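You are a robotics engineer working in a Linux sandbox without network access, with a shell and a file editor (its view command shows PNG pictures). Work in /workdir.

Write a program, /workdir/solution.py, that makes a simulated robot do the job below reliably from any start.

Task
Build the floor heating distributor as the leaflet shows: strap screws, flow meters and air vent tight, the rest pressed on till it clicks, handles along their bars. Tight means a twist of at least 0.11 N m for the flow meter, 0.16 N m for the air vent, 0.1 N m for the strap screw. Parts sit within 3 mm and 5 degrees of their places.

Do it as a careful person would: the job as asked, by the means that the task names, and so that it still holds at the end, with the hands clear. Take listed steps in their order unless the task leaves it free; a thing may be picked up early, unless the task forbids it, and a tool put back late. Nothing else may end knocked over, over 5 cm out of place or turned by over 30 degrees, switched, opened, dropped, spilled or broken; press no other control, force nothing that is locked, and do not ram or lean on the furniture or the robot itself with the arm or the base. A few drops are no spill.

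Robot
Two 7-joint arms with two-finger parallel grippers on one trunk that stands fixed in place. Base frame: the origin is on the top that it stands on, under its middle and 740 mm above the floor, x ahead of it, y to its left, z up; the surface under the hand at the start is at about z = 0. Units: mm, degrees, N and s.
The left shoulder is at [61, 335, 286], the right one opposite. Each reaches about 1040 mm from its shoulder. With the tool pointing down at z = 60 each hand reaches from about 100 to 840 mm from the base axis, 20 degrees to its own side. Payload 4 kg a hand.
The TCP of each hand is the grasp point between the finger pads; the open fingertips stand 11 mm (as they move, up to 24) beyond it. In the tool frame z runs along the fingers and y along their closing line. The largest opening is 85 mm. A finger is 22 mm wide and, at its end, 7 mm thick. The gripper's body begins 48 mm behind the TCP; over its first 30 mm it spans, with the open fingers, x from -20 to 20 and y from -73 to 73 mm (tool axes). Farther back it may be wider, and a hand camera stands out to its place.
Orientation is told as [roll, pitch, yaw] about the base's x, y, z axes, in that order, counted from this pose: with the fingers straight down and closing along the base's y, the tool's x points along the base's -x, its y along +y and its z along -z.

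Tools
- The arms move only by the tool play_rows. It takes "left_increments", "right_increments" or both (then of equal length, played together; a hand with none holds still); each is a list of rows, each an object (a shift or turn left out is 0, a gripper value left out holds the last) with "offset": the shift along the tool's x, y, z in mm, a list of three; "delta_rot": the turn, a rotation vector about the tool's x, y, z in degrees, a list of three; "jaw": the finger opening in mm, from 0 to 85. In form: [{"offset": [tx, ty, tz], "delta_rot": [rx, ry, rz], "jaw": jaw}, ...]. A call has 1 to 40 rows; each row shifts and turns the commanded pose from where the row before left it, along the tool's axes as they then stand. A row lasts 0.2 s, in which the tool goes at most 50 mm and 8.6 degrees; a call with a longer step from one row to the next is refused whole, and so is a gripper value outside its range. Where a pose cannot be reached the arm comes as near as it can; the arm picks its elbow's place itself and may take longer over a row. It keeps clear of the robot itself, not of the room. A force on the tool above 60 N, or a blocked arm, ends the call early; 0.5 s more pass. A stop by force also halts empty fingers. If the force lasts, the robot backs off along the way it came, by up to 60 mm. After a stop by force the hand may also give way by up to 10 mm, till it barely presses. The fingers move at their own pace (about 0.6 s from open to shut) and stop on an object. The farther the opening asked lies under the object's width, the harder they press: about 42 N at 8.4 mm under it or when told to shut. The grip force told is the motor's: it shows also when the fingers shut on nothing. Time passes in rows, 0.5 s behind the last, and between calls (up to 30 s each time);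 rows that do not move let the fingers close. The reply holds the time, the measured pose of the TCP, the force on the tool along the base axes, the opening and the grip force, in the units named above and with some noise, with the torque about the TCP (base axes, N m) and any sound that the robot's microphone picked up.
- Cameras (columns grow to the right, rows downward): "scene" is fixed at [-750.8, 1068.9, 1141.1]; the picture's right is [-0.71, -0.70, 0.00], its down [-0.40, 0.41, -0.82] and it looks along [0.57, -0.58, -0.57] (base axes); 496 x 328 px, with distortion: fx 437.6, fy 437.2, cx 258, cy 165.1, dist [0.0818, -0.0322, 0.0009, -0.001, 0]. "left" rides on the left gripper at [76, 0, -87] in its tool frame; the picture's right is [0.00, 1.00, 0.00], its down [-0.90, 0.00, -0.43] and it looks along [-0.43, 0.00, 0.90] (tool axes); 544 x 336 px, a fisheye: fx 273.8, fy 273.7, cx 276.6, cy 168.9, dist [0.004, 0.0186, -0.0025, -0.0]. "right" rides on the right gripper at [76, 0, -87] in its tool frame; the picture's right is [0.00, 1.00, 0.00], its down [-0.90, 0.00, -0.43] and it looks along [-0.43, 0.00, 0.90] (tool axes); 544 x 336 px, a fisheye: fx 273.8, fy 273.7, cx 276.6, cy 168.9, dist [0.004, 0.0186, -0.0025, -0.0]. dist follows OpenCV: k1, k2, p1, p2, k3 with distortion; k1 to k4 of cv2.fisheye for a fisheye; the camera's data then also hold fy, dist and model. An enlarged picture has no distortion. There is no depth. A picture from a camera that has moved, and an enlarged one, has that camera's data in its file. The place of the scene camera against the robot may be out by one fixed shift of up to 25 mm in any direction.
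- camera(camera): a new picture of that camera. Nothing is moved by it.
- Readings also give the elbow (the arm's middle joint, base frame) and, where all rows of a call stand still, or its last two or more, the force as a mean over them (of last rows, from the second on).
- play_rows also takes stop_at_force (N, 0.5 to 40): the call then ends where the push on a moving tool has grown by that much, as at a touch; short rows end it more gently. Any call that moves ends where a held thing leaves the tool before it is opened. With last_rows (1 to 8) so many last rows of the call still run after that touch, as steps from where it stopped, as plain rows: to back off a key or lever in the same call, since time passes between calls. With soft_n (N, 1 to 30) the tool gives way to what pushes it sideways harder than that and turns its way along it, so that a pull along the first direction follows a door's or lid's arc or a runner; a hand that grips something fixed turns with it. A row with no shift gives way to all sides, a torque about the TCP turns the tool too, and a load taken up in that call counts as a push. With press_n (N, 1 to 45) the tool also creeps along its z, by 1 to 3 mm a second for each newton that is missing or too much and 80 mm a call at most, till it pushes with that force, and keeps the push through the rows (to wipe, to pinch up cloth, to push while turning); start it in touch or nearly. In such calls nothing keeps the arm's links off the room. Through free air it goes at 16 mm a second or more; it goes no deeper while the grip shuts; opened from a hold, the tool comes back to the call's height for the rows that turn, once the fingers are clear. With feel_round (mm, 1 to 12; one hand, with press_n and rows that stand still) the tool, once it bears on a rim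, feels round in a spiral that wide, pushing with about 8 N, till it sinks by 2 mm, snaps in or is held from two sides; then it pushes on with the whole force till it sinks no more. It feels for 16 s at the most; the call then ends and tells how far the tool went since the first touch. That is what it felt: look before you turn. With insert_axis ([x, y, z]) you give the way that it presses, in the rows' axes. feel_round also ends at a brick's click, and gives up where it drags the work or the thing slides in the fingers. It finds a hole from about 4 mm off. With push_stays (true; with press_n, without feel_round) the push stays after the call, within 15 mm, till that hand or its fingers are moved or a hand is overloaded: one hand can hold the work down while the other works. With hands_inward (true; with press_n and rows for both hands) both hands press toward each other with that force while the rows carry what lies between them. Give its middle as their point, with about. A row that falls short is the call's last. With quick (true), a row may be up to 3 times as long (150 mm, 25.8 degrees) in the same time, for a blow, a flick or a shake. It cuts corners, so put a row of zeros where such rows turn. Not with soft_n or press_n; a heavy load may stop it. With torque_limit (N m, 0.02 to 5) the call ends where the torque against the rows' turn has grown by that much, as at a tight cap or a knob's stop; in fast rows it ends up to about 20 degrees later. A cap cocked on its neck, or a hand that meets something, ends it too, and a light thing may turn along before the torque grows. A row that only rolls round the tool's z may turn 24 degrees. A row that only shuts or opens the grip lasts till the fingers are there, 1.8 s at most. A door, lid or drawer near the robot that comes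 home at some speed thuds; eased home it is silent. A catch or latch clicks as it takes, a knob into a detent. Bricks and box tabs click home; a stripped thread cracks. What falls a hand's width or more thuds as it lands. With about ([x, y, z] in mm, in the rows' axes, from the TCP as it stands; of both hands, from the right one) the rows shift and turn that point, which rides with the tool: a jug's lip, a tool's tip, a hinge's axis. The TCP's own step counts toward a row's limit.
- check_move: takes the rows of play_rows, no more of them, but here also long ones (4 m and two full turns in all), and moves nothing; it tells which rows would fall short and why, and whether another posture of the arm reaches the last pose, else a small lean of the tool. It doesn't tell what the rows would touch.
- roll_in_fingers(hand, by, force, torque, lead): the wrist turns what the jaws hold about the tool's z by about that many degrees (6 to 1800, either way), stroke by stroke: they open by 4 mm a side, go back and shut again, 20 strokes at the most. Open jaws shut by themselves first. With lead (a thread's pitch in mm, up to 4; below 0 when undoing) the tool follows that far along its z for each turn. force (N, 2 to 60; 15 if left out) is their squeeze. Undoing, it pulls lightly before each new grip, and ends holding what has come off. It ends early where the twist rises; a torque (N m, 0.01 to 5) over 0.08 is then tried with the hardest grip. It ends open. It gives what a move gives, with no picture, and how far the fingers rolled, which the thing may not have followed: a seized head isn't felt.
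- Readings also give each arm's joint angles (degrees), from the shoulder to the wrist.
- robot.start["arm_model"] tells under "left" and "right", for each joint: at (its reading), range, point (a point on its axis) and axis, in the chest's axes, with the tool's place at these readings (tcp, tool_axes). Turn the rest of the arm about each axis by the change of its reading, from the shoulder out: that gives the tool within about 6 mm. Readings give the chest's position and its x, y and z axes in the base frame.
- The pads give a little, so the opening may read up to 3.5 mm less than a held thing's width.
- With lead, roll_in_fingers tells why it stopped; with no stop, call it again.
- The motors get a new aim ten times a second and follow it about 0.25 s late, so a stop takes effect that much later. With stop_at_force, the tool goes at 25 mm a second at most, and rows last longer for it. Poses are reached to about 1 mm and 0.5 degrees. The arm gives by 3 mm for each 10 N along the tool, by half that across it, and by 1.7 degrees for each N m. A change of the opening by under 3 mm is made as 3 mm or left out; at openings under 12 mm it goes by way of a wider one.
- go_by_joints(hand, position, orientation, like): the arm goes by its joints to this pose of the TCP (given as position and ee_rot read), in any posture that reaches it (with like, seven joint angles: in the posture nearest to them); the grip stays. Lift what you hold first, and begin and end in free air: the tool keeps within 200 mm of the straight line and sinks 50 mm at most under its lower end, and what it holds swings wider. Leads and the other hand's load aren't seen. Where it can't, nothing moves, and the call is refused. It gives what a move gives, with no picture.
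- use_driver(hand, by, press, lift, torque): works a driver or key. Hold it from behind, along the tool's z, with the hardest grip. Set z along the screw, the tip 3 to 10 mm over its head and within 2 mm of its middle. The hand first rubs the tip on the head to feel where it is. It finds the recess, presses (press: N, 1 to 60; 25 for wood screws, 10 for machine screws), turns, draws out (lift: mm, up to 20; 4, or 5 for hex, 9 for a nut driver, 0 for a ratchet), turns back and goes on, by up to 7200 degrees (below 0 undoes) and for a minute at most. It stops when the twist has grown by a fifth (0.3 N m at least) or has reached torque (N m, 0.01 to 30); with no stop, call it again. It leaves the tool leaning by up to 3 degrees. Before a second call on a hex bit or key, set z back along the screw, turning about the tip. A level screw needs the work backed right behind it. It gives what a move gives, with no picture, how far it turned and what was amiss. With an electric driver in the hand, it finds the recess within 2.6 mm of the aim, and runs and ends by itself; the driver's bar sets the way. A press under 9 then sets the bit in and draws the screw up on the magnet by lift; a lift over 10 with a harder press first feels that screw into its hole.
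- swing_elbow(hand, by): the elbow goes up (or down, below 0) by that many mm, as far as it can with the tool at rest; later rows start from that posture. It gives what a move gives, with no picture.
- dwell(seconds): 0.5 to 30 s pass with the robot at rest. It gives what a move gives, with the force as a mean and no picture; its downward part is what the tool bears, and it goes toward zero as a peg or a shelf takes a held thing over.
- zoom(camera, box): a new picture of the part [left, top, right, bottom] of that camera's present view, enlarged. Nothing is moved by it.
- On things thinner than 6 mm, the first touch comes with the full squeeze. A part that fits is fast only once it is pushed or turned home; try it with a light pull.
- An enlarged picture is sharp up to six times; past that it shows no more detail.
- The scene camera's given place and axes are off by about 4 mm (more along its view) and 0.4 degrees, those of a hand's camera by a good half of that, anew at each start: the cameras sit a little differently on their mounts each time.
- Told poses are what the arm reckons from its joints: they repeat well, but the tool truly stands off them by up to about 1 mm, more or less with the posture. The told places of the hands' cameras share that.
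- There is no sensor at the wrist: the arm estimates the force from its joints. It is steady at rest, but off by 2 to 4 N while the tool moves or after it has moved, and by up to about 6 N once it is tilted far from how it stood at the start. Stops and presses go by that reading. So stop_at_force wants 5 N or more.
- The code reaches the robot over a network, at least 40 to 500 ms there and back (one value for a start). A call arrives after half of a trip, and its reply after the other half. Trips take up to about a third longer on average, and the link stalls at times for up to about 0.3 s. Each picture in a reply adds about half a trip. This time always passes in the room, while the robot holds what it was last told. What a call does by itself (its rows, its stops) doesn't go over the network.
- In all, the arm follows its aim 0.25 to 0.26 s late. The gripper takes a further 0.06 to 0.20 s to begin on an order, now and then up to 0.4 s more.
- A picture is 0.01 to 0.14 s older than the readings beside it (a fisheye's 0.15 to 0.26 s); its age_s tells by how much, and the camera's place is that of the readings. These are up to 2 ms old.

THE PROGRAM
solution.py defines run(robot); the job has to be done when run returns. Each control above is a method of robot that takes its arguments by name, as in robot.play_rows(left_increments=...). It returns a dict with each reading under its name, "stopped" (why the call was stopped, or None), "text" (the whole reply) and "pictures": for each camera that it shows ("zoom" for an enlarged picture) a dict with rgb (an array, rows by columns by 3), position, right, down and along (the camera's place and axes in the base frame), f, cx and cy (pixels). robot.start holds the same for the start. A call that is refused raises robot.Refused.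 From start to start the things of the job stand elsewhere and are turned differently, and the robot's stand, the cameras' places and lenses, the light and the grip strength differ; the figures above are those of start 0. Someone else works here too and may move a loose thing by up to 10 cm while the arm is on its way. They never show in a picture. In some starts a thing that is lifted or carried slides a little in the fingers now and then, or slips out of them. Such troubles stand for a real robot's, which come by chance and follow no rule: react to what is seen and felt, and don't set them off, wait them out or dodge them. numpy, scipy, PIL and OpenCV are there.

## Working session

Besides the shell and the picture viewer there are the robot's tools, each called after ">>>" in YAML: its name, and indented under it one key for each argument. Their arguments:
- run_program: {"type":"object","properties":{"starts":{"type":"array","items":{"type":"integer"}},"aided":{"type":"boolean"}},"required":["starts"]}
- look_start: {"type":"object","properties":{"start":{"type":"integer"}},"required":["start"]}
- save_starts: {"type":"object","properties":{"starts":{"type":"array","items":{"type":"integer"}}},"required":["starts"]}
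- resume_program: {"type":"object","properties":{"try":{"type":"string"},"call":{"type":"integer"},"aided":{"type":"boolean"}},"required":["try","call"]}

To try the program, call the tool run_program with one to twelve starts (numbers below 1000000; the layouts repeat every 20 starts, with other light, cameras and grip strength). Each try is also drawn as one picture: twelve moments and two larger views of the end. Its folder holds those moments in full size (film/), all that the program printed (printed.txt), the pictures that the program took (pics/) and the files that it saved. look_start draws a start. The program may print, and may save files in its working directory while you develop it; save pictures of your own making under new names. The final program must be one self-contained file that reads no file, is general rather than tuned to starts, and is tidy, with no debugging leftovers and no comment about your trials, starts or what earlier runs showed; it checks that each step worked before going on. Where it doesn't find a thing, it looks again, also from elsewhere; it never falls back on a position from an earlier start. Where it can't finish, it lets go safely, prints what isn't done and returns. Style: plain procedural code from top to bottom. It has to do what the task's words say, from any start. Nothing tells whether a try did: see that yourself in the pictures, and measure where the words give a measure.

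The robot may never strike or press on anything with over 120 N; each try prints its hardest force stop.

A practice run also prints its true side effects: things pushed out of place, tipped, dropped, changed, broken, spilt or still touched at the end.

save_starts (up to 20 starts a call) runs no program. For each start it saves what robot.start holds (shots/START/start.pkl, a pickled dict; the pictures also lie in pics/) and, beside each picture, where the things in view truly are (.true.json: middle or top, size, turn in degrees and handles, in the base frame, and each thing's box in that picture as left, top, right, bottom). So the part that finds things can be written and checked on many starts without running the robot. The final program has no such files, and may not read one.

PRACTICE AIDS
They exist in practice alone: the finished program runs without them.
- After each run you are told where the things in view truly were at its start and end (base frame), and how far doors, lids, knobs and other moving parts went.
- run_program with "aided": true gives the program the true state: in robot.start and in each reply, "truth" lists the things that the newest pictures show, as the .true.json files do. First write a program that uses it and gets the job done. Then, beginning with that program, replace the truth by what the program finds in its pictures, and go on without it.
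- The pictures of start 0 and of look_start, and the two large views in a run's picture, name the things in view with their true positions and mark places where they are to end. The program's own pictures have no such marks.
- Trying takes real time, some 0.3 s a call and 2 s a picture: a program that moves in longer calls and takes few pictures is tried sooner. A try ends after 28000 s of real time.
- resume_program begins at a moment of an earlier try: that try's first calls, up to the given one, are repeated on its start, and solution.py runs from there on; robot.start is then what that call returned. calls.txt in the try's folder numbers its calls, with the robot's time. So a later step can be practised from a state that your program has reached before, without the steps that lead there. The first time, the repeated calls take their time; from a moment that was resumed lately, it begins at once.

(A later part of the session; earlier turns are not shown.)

View /workdir/tmp/m.png

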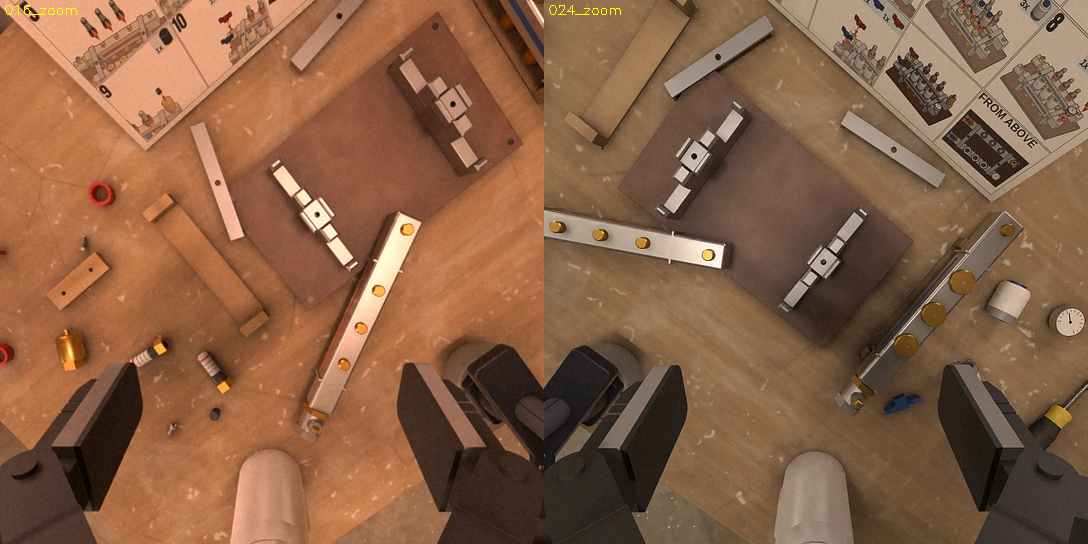

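```bash
cd /workdir; ls; wc -l src/*; cat mk.sh; cat src/f_survey.py
```

```text
__pycache__
dev.py
devlog.py
dv.py
dv2.py
ed.py
lg.sh
lib0.py
mk.sh
mont.py
old
pics
runs
shots
solution.py
src
start0
t_cal.py
t_run.py
t_run2.py
t_shape1.py
t_shape2.py
t_shape3.py
tmp
    25 src/a0_head.py
   116 src/a1_parts.py
    31 src/a2_hand.py
   135 src/a_geom.py
   146 src/b_fit.py
    84 src/c_arm.py
   275 src/d_move.py
    93 src/e1_look.py
   290 src/e2_find.py
   124 src/f_survey.py
   237 src/g_plan.py
   309 src/h_handle.py
   201 src/i_fit.py
   125 src/z_run.py
  2191 total
#!/bin/sh
# usage: ./mk.sh extra.py...   (src files in order, dev helpers, then the extras);  ./mk.sh final  (no dev lines)
cd /workdir; F="src/a0_head.py src/a_geom.py src/a1_parts.py src/a2_hand.py $(ls src/[b-z]*.py | LC_ALL=C sort)"
if [ "$1" = final ]; then cat $F | grep -v '#dev$' > solution.py; else cat $F devlog.py "$@" > solution.py; fi
python -m py_compile solution.py


# ---------------------------------------------------------------- getting to know the table

def nearer_hand(point):
    return 'left' if point[1] > 0 else 'right'


def use(hand):
    """Gets the other arm out of the way."""
    park(OTHER[hand])
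    return hand


def find_plate():
    views = []
    for (x, y), hand in itertools.product(((330, 110), (250, 330), (450, 330)), HANDS):
        views += filter(None, [look_at(use(hand), np.array([x, SIDE[hand] * y, 10]), 620)])
        found = identify(views, {'plate': 1}, least=0.33) if hand == HANDS[-1] else []
        for plate in found:
            plate['pose'] = plate['pose'] @ turn(Z, 180 * (plate['pose'][0, 0] < 0))
            return plate
    raise Trouble('the plate was not found')


def calibrate_at(hand, plate):
    """Looks at the brackets from many sides, to learn how the camera sits."""
    views = []
    for side, distance, tilt, aside in ((1, 230, 0, 0), (1, 230, 25, 80), (-1, 260, -20, 60), (0, 450, 0, 120),
                                        (1, 230, 0, 160), (0, 450, 15, -60), (-1, 260, 20, -45), (1, 230, -25, -100)):
        point = apply(plate['pose'], [0, 92 * side * SIDE[hand], 55])
        views += filter(None, [look_at(hand, point, 0.85 * distance, distance, (tilt, 0, 20, -20),
                                       aside + np.array([0, 20, -20, 40, -40]))])
    keep_views('cal_' + hand, views)  #dev
    score = calibrate(hand, views, plate)
    log('cal', hand, len(views), STATE['mount'][hand][:3, 3].round(2), rotvec(STATE['mount'][hand]).round(2), round(score, 2), plate['pose'][:3, 3].round(1))  #dev
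    if len(views) < 4 or score < 0.3:
        STATE['mount'][hand] = np.eye(4)


def tour(hand, staggered=False):
    """Close and wide views of a hand's half of the table."""
    close, wide, back = [], [], 95 * staggered
    for row, y in enumerate(np.array([95, 285, 475, 665]) - back):
        for x in (np.array([60, 250, 440, 630]) + back)[::(-1) ** row]:
            point = np.array([x, SIDE[hand] * y, 10.0])
            if on_table(point, -70) and (view := look_at(hand, point, 270, turns=TURNS + 70 * staggered)):
                close.append(view)
                if 150 < x < 540 and y < 500:
                    wide.append(snap(hand, point, 600))
    return close, wide


def survey():
    """Finds the plate, the parts, and all else that stands on the table."""
    plate = find_plate()
    STATE['things'].append(plate)
    close, wide = [], []
    for hand in HANDS[::-1]:
        calibrate_at(use(hand), plate)
        for views, more in zip((close, wide), tour(hand)):
            views += more
    keep_views('small', close); keep_views('wide', wide)  #dev
    STATE['things'] = [plate, find_leaflet(wide, plate['pose']), *find_cradles(wide, plate['pose'])]
    middling = ('flow meter', 'actuator', 'air vent', 'thermometer', 'red handle', 'blue handle', 'lock ring', 'block')
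    for views, kinds, rests, least in ((wide, ('flow bar', 'return bar', 'driver'), 3, 0.45), (close, ('strap',), 1, 0.45),
                                       (close, middling, 1, 0.42), (close, ('screw', 'cap'), 1, 0.38)):
        STATE['things'] += identify(views, {kind: COUNTS.get(kind, 1) for kind in kinds}, standing(), rests, least)
    log('survey', *[f"{t['kind']}{middle_of(t).round().astype(int).tolist()}{t.get('score', 0):.2f}".replace(' ', '') for t in STATE['things']])  #dev
    return plate


def sweeps(kind, near):
    """Sets of views in which to seek a part: first from two sides round where it was, then of the whole table."""
    if near is not None:
        hand, views = nearer_hand(near), []
        for each, aside in ((hand, 0), (hand, 100), (OTHER[hand], 0)):
            if len(views) < 2:
                turns = TURNS + aside + 70 * STATE['troubles']
                views += filter(None, [look_at(use(each), near, 260 + LENGTHS[kind], 450, turns=turns)])
        yield views
    for staggered, hand in itertools.product((True, False), HANDS if near is None or near[1] > 0 else HANDS[::-1]):
        close, wide = tour(use(hand), staggered)
        yield wide if LENGTHS[kind] > 200 else close


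def search(kind, near=None):
    """Finds one more part of a kind; a place where a close look has not borne it out counts less."""
    def merit(thing):
        return thing['score'] - 0.12 * sum(other == kind and np.linalg.norm((middle_of(thing) - place)[:2]) < 6
                                           for other, place in STATE['misses'])

    found = []
    for views in filter(None, sweeps(kind, near)):
        found += identify(views, {kind: 2}, standing(), least=0.42)
        keep_case('f', views, {'kind': kind, 'pose': shift(*(near if near is not None else Z))}) if len(views) < 3 else 0  #dev
        log('  sweep', kind, len(views), *[f"{middle_of(t).round().tolist()}{t['score']:.2f}" for t in found])  #dev
        if max(map(merit, found), default=0) > 0.48:
            break
    if not found:
        raise Trouble(f'no {kind} was found')
    STATE['things'].append(max(found, key=merit))
    log('found', kind, middle_of(STATE['things'][-1]).round(), STATE['things'][-1]['pose'][2, :3].round(1), off_truth(STATE['things'][-1]))  #dev


def forget(part):
    """Takes a part off the map, to be sought where it was last."""
    STATE['things'] = [thing for thing in STATE['things'] if thing is not part]
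    STATE['lost'].append((part['kind'], middle_of(part) * [1, 1, 0]))
    STATE['misses'].append(STATE['lost'][-1])


def measure(part, views):
    """Fits a loose part to close views; says how surely the newest one that has it in sight shows it there."""
    kind, shape = part['kind'], SHAPES[part['kind']]
    keep_case('m', views, part)  #dev
    views = [behind(view, standing(but=part)) for view in views]
    pose, edges = fit(views, shape, part['pose'], (0, 1, 5), (5, 3, 2, 1))
    if len(views) > 1:
        pose, edges = lying(views, kind, pose)
    part['pose'] = pose
    sure = likeness([view for view in views if colour_score(view, kind, pose)[1] > 0.4][-1:] or views, kind, pose, edges)
    log('  measure', kind, middle_of(part).round(1), round(sure, 2), round(edges, 2), off_truth(part)); draw('m_' + kind, views[-1], [part])  #dev
    return sure
```

```bash
cd /workdir; cat src/e1_look.py src/e2_find.py
```

```text
# ---------------------------------------------------------------- taking pictures

FISHEYE_F, FISHEYE_CENTRE, FISHEYE_SIZE = 273.8, np.array([276.6, 168.9]), np.array([544, 336])
TURNS = np.array([0, 45, -45, 90, -90, 135, -135])


def snap(hand, point, size):
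    """An enlarged picture about that many mm wide round a point, with a mask of what the robot leaves free."""
    x, y, z = apply(inverse(tool_of(hand) @ CAMERA), point)
    centre = FISHEYE_CENTRE + FISHEYE_F * np.arctan2(np.hypot(x, y), z) * unit(np.array([x, y]))
    half = min(FISHEYE_F * np.arctan(size / 2 / np.linalg.norm([x, y, z])), 160)
    centre = np.clip(centre, half, FISHEYE_SIZE - half)
    picture = call('zoom', camera=hand, box=np.r_[centre - half, centre + half].tolist())['pictures']['zoom']
    told = frame(picture['position'], picture['along'], picture['down'])
    view = {'hand': hand, 'told': told, 'pose': told @ STATE['mount'][hand], 'f': picture['f'],
            'centre': np.array([picture['cx'], picture['cy']]), 'rgb': np.asarray(picture['rgb'])}
    view['free'] = free_mask(view)
    view['grippers'] = [(round(opening_of(each)), tool_of(each)) for each in HANDS]
    view['openings'] = [opening_of(each) for each in HANDS]; view['truth'] = STATE['reading'].get('truth')  #dev
    return view


def between_fingers(view):
    """The view for a thing that is held: the grippers hide only what is behind them."""
    screens = [([{**p, 'planes': p['planes'] - [0, 0, 0, 0.8]} for p in finger_shape(opening) + PALM[:3]], tool)
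               for opening, tool in view['grippers']]
    return {**view, 'free': np.pad(np.ones(np.subtract(view['free'].shape, 8), np.uint8), 4), 'screens': screens}


def free_mask(view):
    """1 where neither the arms nor the grippers hide the scene."""
    mask = np.zeros(view['rgb'].shape[:2], np.uint8)
    to_camera = inverse(view['pose'])
    for hand in HANDS:
        tool = tool_of(hand)
        pieces = [apply(tool, p['corners']) for p in finger_shape(round(opening_of(hand))) + PALM]
        balls = skeleton(hand, joints_of(hand))[:20]
        pieces += [ball[:3] + ball[3] * unit(np.array(list(itertools.product((-1, 0, 1), repeat=3)))) for ball in balls]
        for corners in pieces + [p['corners'] for p in ROBOT_FEET]:
            if apply(to_camera, corners)[:, 2].min() > 5:
                cv2.fillConvexPoly(mask, cv2.convexHull(project(view, corners).round().astype(np.int32)), 1)
    mask[[0, -1]] = mask[:, [0, -1]] = 1
    return 1 - cv2.dilate(mask, np.ones((7, 7), np.uint8))


def sight_lines(hand, joints, targets):
    """The share of the targets that this arm's camera sees past the arms, the leaflet and what is fitted."""
    eye = (arm_pose(hand, joints)[0] @ CAMERA)[:3, 3]
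    columns = [np.linspace([60, y, 0, 50], [60, y, 290, 50], 7) for y in (-330, 330)]
    balls = np.concatenate([skeleton(hand, joints)[:20], skeleton(OTHER[hand], joints_of(OTHER[hand]))] + columns)
    rays = targets - eye
    share = np.clip((balls[:, :3] - eye) @ rays.T / (rays ** 2).sum(1), 0, 1)
    seen = (np.linalg.norm(eye + share[..., None] * rays - balls[:, None, :3], axis=2) > balls[:, 3:]).all(0)
    for thing in STATE['things']:
        if thing.get('seat') or thing['kind'] == 'leaflet':
            local = inverse(thing['pose'])
            seen &= ~hidden(SHAPES[thing['kind']], apply(local, targets), apply(local, eye))
    return seen.mean()


def things_of(*kinds):
    return [thing for thing in STATE['things'] if thing['kind'] in kinds]


def viewpoint(point, distance, yaw, tilt):
    """The tool's pose that has the point in the picture above the fingers, seen from a tilt off the vertical."""
    sight = shift(*point) @ turn(Z, yaw) @ turn(Y, tilt) @ turn(Z, -90) @ turn(X, 180) @ shift(z=-distance)
    return sight @ inverse(CAMERA @ turn(X, 10))


def look_at(hand, point, size, distance=500, tilts=(0, 20, -20), turns=TURNS):
    """Goes to where the camera best sees the ground round a point, and takes a picture."""
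    heights, points = airspace() + 2, load_skin(hand)
    targets = point + size * np.array([(x * k, y * k, 0) for k in (0.38, 0.1) for x in (-1, 0, 1) for y in (-1, 0, 1)])
    outward, choices = heading(point - [60, SIDE[hand] * 330, 0]), []
    for tilt, aside in itertools.product(tilts, turns):
        goal = viewpoint(point, distance, outward + aside, tilt)
        joints = next((q for q in itertools.islice(postures(hand, goal), 2)
                       if free_posture(hand, q, heights, points)), None)
        if joints is not None:
            choices.append((sight_lines(hand, joints, targets) - 0.002 * len(choices), goal, joints))
            if choices[-1][0] > 0.95:
                break
    for _, goal, joints in sorted(choices, key=lambda choice: -choice[0])[:3]:
        try:
            travel(hand, goal, joints)
        except Trouble:
            continue
        rest(hand, 1)
        return snap(hand, point, size)
    return None


# ---------------------------------------------------------------- finding things in pictures

COLOURS = ('red', 'brass', 'blue', 'steel', 'white', 'black', 'dull', 'ground', 'plate', 'wood', 'straight', 'slanted')


def above(values, level, width):
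    return np.clip(0.5 + (values - level) / width, 0, 1)


def wood_colour(planes, free):
    """The colour of the table's wood all over a picture, carried across whatever else is in it."""
    small, free = planes[::8, ::8], free[::8, ::8] > 0
    warm = free & (np.abs(small[..., 1:] - [0.17, 0.29]) < [0.14, 0.11]).all(2)
    overall = np.median(small[warm], axis=0) if warm.sum() > 300 else [np.median(small[..., 0]), 0.19, 0.29]
    wood = overall = np.float32(overall) + np.zeros_like(small)
    for _ in range(3):
        weight = (free * np.exp(-(((small - wood) / np.float32([0.6, 0.05, 0.06])) ** 2).sum(2)))[..., None]
        wood = cv2.GaussianBlur(weight * small + 0.02 * overall, (0, 0), 6)
        wood /= cv2.GaussianBlur(weight + 0.02, (0, 0), 6)[..., None]
    return cv2.resize(wood, planes.shape[1::-1])


def colour_maps(view):
    """At half size, from 0 to 255: how well each pixel agrees with each colour, and how edges run on the table."""
    if 'maps' not in view:
        planes = colour_planes(view['rgb'])
        light, reddish, yellowish = cv2.split(planes - wood_colour(planes, view['free']))
        red, brass = above(reddish, 0.22, 0.15), above(yellowish, 0.13, 0.12)
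        blue = above(-yellowish, 0.35, 0.1) * above(-reddish, 0.12, 0.08)
        pale = above(-reddish, 0.06, 0.06) * above(-yellowish, 0.08, 0.08) * (1 - blue)
        ground = 1 - np.maximum.reduce([red, brass, blue, pale])
        gx, gy = gradients(view)
        edges = ((gx - 1j * gy) ** 2).sum(2) / ((gx * gx + gy * gy).sum(2) + 0.025 ** 2)
        edges *= np.exp(2j * np.radians(heading(view['pose'][:3, 0])))
        maps = [red, brass, blue, pale, pale * above(light, 0, 0.4), pale * above(-light, 0.1, 0.4),
                pale * above(-light, -0.12, 0.25), ground, ground * above(-yellowish, 0.09, 0.08),
                ground * above(yellowish, -0.09, 0.08), 0.5 + edges.real / 2, 0.5 + edges.imag / 2]
        view['maps'] = np.dstack([cv2.pyrDown(np.uint8(255 * image)) for image in maps])
    return view['maps']


def colour_weights(shape, which, seen):
    """For an image of piece numbers: how much each pixel counts toward each colour; small patches count more."""
    colours = np.array([p['colour'] for p in shape] + ['any'])[which]
    masks = {colour: (colours == colour) & seen for colour in set(colours[seen]) - {'any'}}
    total = sum(np.sqrt(mask.sum()) for mask in masks.values())
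    weights = {colour: 0.7 * mask / np.sqrt(mask.sum()) / total for colour, mask in masks.items()}
    rim = (cv2.dilate(np.uint8(which >= 0), np.ones((5, 5), np.uint8)) > 0) & (which < 0) & seen
    return {COLOURS.index(colour): w for colour, w in {**weights, 'ground': 0.3 * rim / max(rim.sum(), 1)}.items()}


def colour_score(view, kind, pose):
    """How well a picture's colours agree with a thing at this pose, and the share of it that is in view."""
    pixels = project(view, apply(pose, corners_of(SHAPES[kind])))
    pitch = max(np.sqrt(cv2.contourArea(cv2.convexHull(np.float32(pixels))) / 350), 1)
    grid = np.dstack(np.meshgrid(*[np.arange(low - 3 * pitch, high + 3 * pitch, pitch)
                                   for low, high in zip(pixels.min(0), pixels.max(0))]))
    camera = inverse(pose) @ view['pose']
    rays = np.c_[(grid.reshape(-1, 2) - view['centre']) / view['f'], np.ones(grid.size // 2)] @ camera[:3, :3].T
    depth, which = cast(SHAPES[kind], camera[:3, 3], rays)
    points = apply(pose, camera[:3, 3] + rays * np.where(which < 0, depth.min(initial=999), depth)[:, None])
    which, seen = which.reshape(grid.shape[:2]), in_sight(view, points).reshape(grid.shape[:2])
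    values = sample(colour_maps(view), grid / 2) / 255
    score = sum((weight * values[..., colour]).sum() for colour, weight in colour_weights(SHAPES[kind], which, seen).items())
    return score, (seen & (which >= 0)).sum() / max((which >= 0).sum(), 1)


@functools.cache
def pattern(kind, number, cell):
    """A resting thing seen from above: its level, and its pixels' weights for the colours and the edge directions."""
    shape, pose = SHAPES[kind], rested(kind, RESTS[kind][number][0])
    half = int(np.linalg.norm(apply(pose, corners_of(shape))[:, :2], axis=1).max() / cell) + 4
    grid = cell * np.dstack(np.meshgrid(*[np.arange(-half, half + 1.0)] * 2)).reshape(-1, 2)
    starts = apply(inverse(pose), np.c_[grid, np.full(len(grid), 300)])
    depth, which = cast(shape, starts, np.tile(-pose[2, :3], (len(grid), 1)))
    weights = colour_weights(shape, which.reshape(2 * half + 1, -1), np.ones((2 * half + 1,) * 2, bool))
    points, way = outline(shape, apply(inverse(pose), [0, 0, 3000]), cell / 2)
    points, way = apply(pose, points), way @ pose[:3, :3].T
    edges = np.zeros((2 * half + 1,) * 2, complex)
    np.add.at(edges, tuple((points[:, 1::-1] / cell + half).round().astype(int).T),
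              -(way[:, 0] + 1j * way[:, 1]) ** 2 / len(points))
    return np.median(300 - depth[which >= 0]), weights, edges


def mosaic(views, level, cell):
    """The views' maps laid side by side on a level (rows along y), and the place of the first cell."""
    spans = [on_plane(view, [[0, 0], [543, 0], [0, 543], [543, 543]], level)[:, :2] for view in views]
    spans = [np.clip([span.min(0), span.max(0)], [-130, -850], [800, 850]) // cell for span in spans]
    first, last = np.min(spans, axis=(0, 1)), np.max(spans, axis=(0, 1))
    total = np.full((*np.int32(last - first)[::-1] + 1, len(COLOURS)), 1e-9, np.float32)
    total[..., :-2], total[..., -2:], weights = 1e-9 * 100, 1e-9 * 128, total[..., :1].copy()
    for view, (low, high) in zip(views, spans):
        x, y = np.meshgrid(*[cell * np.arange(a, b + 1) for a, b in zip(low, high)])
        pixels = np.float32(project(view, np.dstack([x, y, np.full(x.shape, level)])))
        weight = cv2.remap(view['free'], pixels, None, cv2.INTER_NEAREST) * np.exp(-((pixels - 272) ** 2).sum(2) / 1e4)
        blur = int(np.linalg.norm(pixels[0, 0] - pixels[0, min(1, len(x[0]) - 1)]) / 2 + 0.5) | 1
        window = tuple(slice(int(a), int(b) + 1) for a, b in zip(low - first, high - first))[::-1]
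        total[window] += weight[..., None] * cv2.remap(cv2.blur(colour_maps(view), (min(blur, 9),) * 2), pixels / 2, None, 1)
        weights[window] += weight[..., None]
    total /= 255 * weights
    total[..., -2:] = 2 * total[..., -2:] - 1
    return total, first * cell


def on_table(spot, margin=0):
    """Whether a spot is on the top round the plate."""
    return all((np.abs(spot[:2] - apply(plate['pose'], [0, 0, 0])[:2]) < np.array([392, 604]) - margin).all()
               for plate in things_of('plate'))


def ground_at(points):
    """The level of the table, the plate or a cradle's base under each point."""
    levels = np.zeros(len(points))
    for thing in things_of('plate', 'cradle'):
        corner = SHAPES[thing['kind']][0]['corners'].max(0)
        levels[(np.abs(apply(inverse(thing['pose']), points)[:, :2]) < corner[:2] - 1.5).all(1)] = corner[2]
    return levels


def rough_matches(views, kinds, rests):
    """Places and turns on the table at which the kinds' patterns match the views."""
    cell = float(np.interp(min(LENGTHS[kind] for kind in kinds), [20, 60, 200], [1.5, 2.5, 4]).round(1))
    cases = [(kind, number) for kind in kinds for number in range(len(RESTS[kind][:rests]))]
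    matches = []
    for level in {round(pattern(*case, cell)[0] / 16) * 16 for case in cases}:
        maps, corner = mosaic(views, level, cell)
        size = [cv2.getOptimalDFTSize(n + int(max(LENGTHS[kind] for kind in kinds) / cell) + 12) for n in maps.shape[:2]]
        spectrum = functools.cache(lambda colour: scipy.fft.rfft2(maps[..., colour], size))
        for kind, number in cases:
            height, weights, edges = pattern(kind, number, cell)
            if round(height / 16) * 16 != level:
                continue
            turned, period = RESTS[kind][number]
            share = 0.75 if kind == 'block' else 0.3
            best, best_yaw = np.zeros((2, *maps.shape[:2]), np.float32)
            for yaw in np.arange(0, max(period, 1), np.clip(400 * cell / LENGTHS[kind], 5, 20)):
                spin = cv2.getRotationMatrix2D((len(edges) // 2,) * 2, 180 - yaw, 1)
                spun = 1.6 * share * edges * np.exp(2j * np.radians(yaw))
                kernels = {**{colour: (1 - share) * w for colour, w in weights.items()}, -2: spun.real, -1: spun.imag}
                score = scipy.fft.irfft2(sum(spectrum(colour) * scipy.fft.rfft2(cv2.warpAffine(np.float32(k), spin, k.shape), size)
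                                             for colour, k in kernels.items()), size)
                score = score[len(edges) // 2:, len(edges) // 2:][:len(best), :best.shape[1]]
                best_yaw[score > best] = yaw
                best = np.maximum(best, score)
            peaks = np.argwhere((best == cv2.dilate(best, np.ones((7, 7), np.uint8))) & (best > 0.45))
            peaks = [(peak, corner + cell * peak[::-1]) for peak in sorted(peaks, key=lambda p: -best[tuple(p)])[:300]]
            matches += [{'kind': kind, 'rest': number, 'score': best[tuple(peak)],
                         'pose': rested(kind, turn(Z, best_yaw[tuple(peak)]) @ turned, *spot, *ground_at([[*spot, 0]]))}
                        for peak, spot in peaks if on_table(spot)][:12]
    return sorted(matches, key=lambda match: -match['score'])


def footprint(thing):
    return cv2.convexHull(np.float32(apply(thing['pose'], corners_of(SHAPES[thing['kind']]))[:, :2]))


def clash(a, b):
    """Whether two things would take up much the same place."""
    if np.linalg.norm(middle_of(a) - middle_of(b)) > (LENGTHS[a['kind']] + LENGTHS[b['kind']]) / 2:
        return False
    prints = footprint(a), footprint(b)
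    return cv2.intersectConvexConvex(*prints)[0] > 0.45 * min(map(cv2.contourArea, prints))


def best_views(views, thing, count):
    """The views that show most of a thing, nearest to their middle."""
    corners = apply(thing['pose'], corners_of(SHAPES[thing['kind']]))
    merits = [(sample(view['free'], project(view, corners)) > 0).mean()
              - np.linalg.norm(project(view, middle_of(thing)) - 272) / 1500 for view in views]
    return [views[k] for k in np.argsort(merits)[::-1][:count] if merits[k] > max(merits) - 0.3]


def likeness(views, kind, pose, edges):
    """From 0 to 1: how surely the views show this thing at this pose, given the score of its edges."""
    colours, shares = np.transpose([colour_score(view, kind, pose) for view in views])
    return edges ** 0.35 * (colours @ shares) / (shares.sum() + 1e-9) * min(1, shares.max() + 0.3)


def settled(part):
    """The nearest pose in which a part rests on the ground, with one end on the plate if it reaches over that."""
    kind, middle = part['kind'], middle_of(part)
    turned = shift(*-part['pose'][:3, 3]) @ part['pose']
    turned = tipped(turned[:3, :3] @ resting_up(kind, turned[2, :3]), Z) @ turned
    points = apply(turned, SKINS[kind] - MIDDLES[kind])
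    across = np.r_[np.linalg.svd(points[:, :2], full_matrices=False)[2][1], 0]
    ground = ground_at(points + middle)
    heights = {lean: (ground - apply(turn(across, lean), points)[:, 2]).max() for lean in np.arange(-10, 10.1, 0.5)}
    lean = min(heights, key=lambda lean: heights[lean] + 0.02 * abs(lean)) if np.ptp(ground) else 0
    return shift(*middle[:2], heights[lean]) @ turn(across, lean) @ turned @ shift(*-MIDDLES[kind])


def lying(views, kind, pose):
    """The best fit near a pose: flat on the ground, unless a propped pose fits clearly better."""
    shape = SHAPES[kind]
    flat = fit(views, shape, settled({'kind': kind, 'pose': pose}), (0, 1, 5), (5, 3, 2, 1))
    propped = max((fit(views, shape, guess, range(6), (6, 4, 2.5, 1.5, 1)) for guess in (pose, flat[0])),
                  key=lambda fitted: fitted[1])
    ends = MIDDLES[kind] + np.ptp(corners_of(shape), axis=0) / 2 * np.r_[np.eye(3), -np.eye(3)]
    differs = np.abs(apply(propped[0] - flat[0], ends)[:, 2]).max() > 2.5
    sunk = apply(propped[0], corners_of(shape))[:, 2].min() < -2.5 - LENGTHS[kind] / 40 * (LENGTHS[kind] > 100)
    log('  flat %.2f propped %.2f' % (flat[1], propped[1]), (apply(propped[0] - flat[0], MIDDLES[kind])).round(1), round(angle_between(propped[0][2, :3], flat[0][2, :3]), 1))  #dev
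    return propped if differs and not sunk and propped[1] > flat[1] + 0.08 else flat


def refined(match, views):
    """A rough match fitted to the edges in the views that show it best."""
    kind, big = match['kind'], LENGTHS[match['kind']] > 100
    views = best_views(views, match, 4 if 'bar' in kind else 2)
    pose, edges = fit(views[:2], SHAPES[kind], match['pose'], range(6) if 'bar' in kind else (0, 1, 5),
                      (8, 5, 3, 1.5) if big else (4, 2.5, 1.5), count=300 if big else 150)
    if big and kind in COUNTS and edges > 0.3:
        pose, edges = lying(views[:2], kind, pose)
    return {'kind': kind, 'pose': pose, 'score': likeness(views, kind, pose, edges) * 0.93 ** bool(match['rest'])}


def without(view, things):
    """The view with these things masked out, but for the plate's flat and what is of wood."""
    free = view['free'].copy()
    for thing in things:
        for p in SHAPES[thing['kind']]:
            corners = apply(thing['pose'], p['corners'])
            if p['colour'] not in ('plate', 'wood') and apply(inverse(view['pose']), corners)[:, 2].min() > 5:
                hull = cv2.convexHull(project(view, corners).round().astype(np.int32))
                cv2.fillConvexPoly(free, hull, 0)
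                cv2.polylines(free, [hull], True, 0, 12 if thing['kind'] == 'leaflet' else 3)
    colour_maps(view)
    return {**view, 'free': free}


def behind(view, things):
    """The view for fitting a thing that these others may hide in part."""
    spans = [project(view, apply(thing['pose'], corners_of(SHAPES[thing['kind']]))) for thing in things]
    return {**view, 'screens': [(SHAPES[thing['kind']], thing['pose']) for thing, span in zip(things, spans)
                                if span.min(0).max() < 544 and span.max(0).min() > 0]}


def identify(views, wanted, known=(), rests=None, least=0.45):
    """Up to the wanted number of each kind of thing that the views show besides the known ones."""
    views, found = [without(view, known) for view in views], []
    matches = rough_matches(views, list(wanted), rests)
    for _ in range(sum(wanted.values()) + 8):
        sure = [thing['kind'] for thing in found if thing['score'] > 0.68]
        first = next((m for m in matches if sure.count(m['kind']) < wanted[m['kind']]), None)
        if first is None:
            break
        rivals = [m for m in matches if m['score'] > first['score'] - 0.2 and clash(m, first)]
        tries = rivals[:4] + [{**m, 'pose': shift(*middle_of(m)) @ turn(Z, 180) @ shift(*-middle_of(m)) @ m['pose']}
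                              for m in rivals[:2] if RESTS[m['kind']][m['rest']][1] == 360]
        best = max((refined(m, views) for m in tries), key=lambda thing: thing['score'])
        matches = [m for m in matches if not any(m is r for r in rivals) and not (best['score'] > 0.55 and clash(m, best))]
        found.append(best)
    kept = []
    for thing in sorted(found, key=lambda t: -t['score']):
        if (thing['score'] > least and not any(clash(thing, other) for other in kept)
                and sum(other['kind'] == thing['kind'] for other in kept) < wanted[thing['kind']]):
            kept.append(thing)
    return kept


def calibrate(hand, views, plate):
    """Finds how a camera sits on its mount, and the plate, so that the plate's edges agree in all its views."""
    for reach in (5, 3, 2, 1.2, 0.8):
        for view in views:
            view['pose'] = view['told'] @ STATE['mount'][hand]
        found = [edge_search(view, SHAPES['plate'], plate['pose'], reach, 900) for view in views]
        slides = [twisted(plate['pose'], 0.1 * np.eye(6)[k]) for k in (0, 1, 5)]
        slopes = [10 * edge_slopes(view, f, slides + [twisted(view['pose'], -0.1 * step) for step in np.eye(6)])
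                  for view, f in zip(views, found)]
        change = solve_edges(found, slopes, reach, np.r_[0.1, 0.1, 0.1, 1, 1, 1, 20, 20, 20])
        plate['pose'] = plate['pose'] @ shift(*change[:2]) @ turn(Z, change[2])
        STATE['mount'][hand] = STATE['mount'][hand] @ twisted(np.eye(4), change[3:])
    return edge_score(found)


def find_leaflet(views, plate):
    """The leaflet stands somewhere behind the plate and faces it."""
    views = sorted(views, key=lambda view: np.linalg.norm(view['pose'][:2, 3] - apply(plate, [150, 0, 0])[:2]))[:3]
    fits = [fit(views, SHAPES['leaflet'], plate @ shift(x, y), (0, 1), (16, 8, 3), spread=(20, 10))
            for x in (175, 200, 225) for y in range(-60, 61, 12)]
    return {'kind': 'leaflet', 'pose': max(fits, key=lambda fitted: fitted[1])[0]}


def find_cradles(views, plate):
    """The bars' cradles stand off the two ends of the plate."""
    cradles = [{'kind': 'cradle', 'pose': plate @ shift(35, y)} for y in (-235, 235)]
    for cradle in cradles:
        cradle['pose'] = fit(best_views(views, cradle, 3), SHAPES['cradle'], cradle['pose'], (0, 1), (6, 3, 1.5))[0]
    return cradles
```

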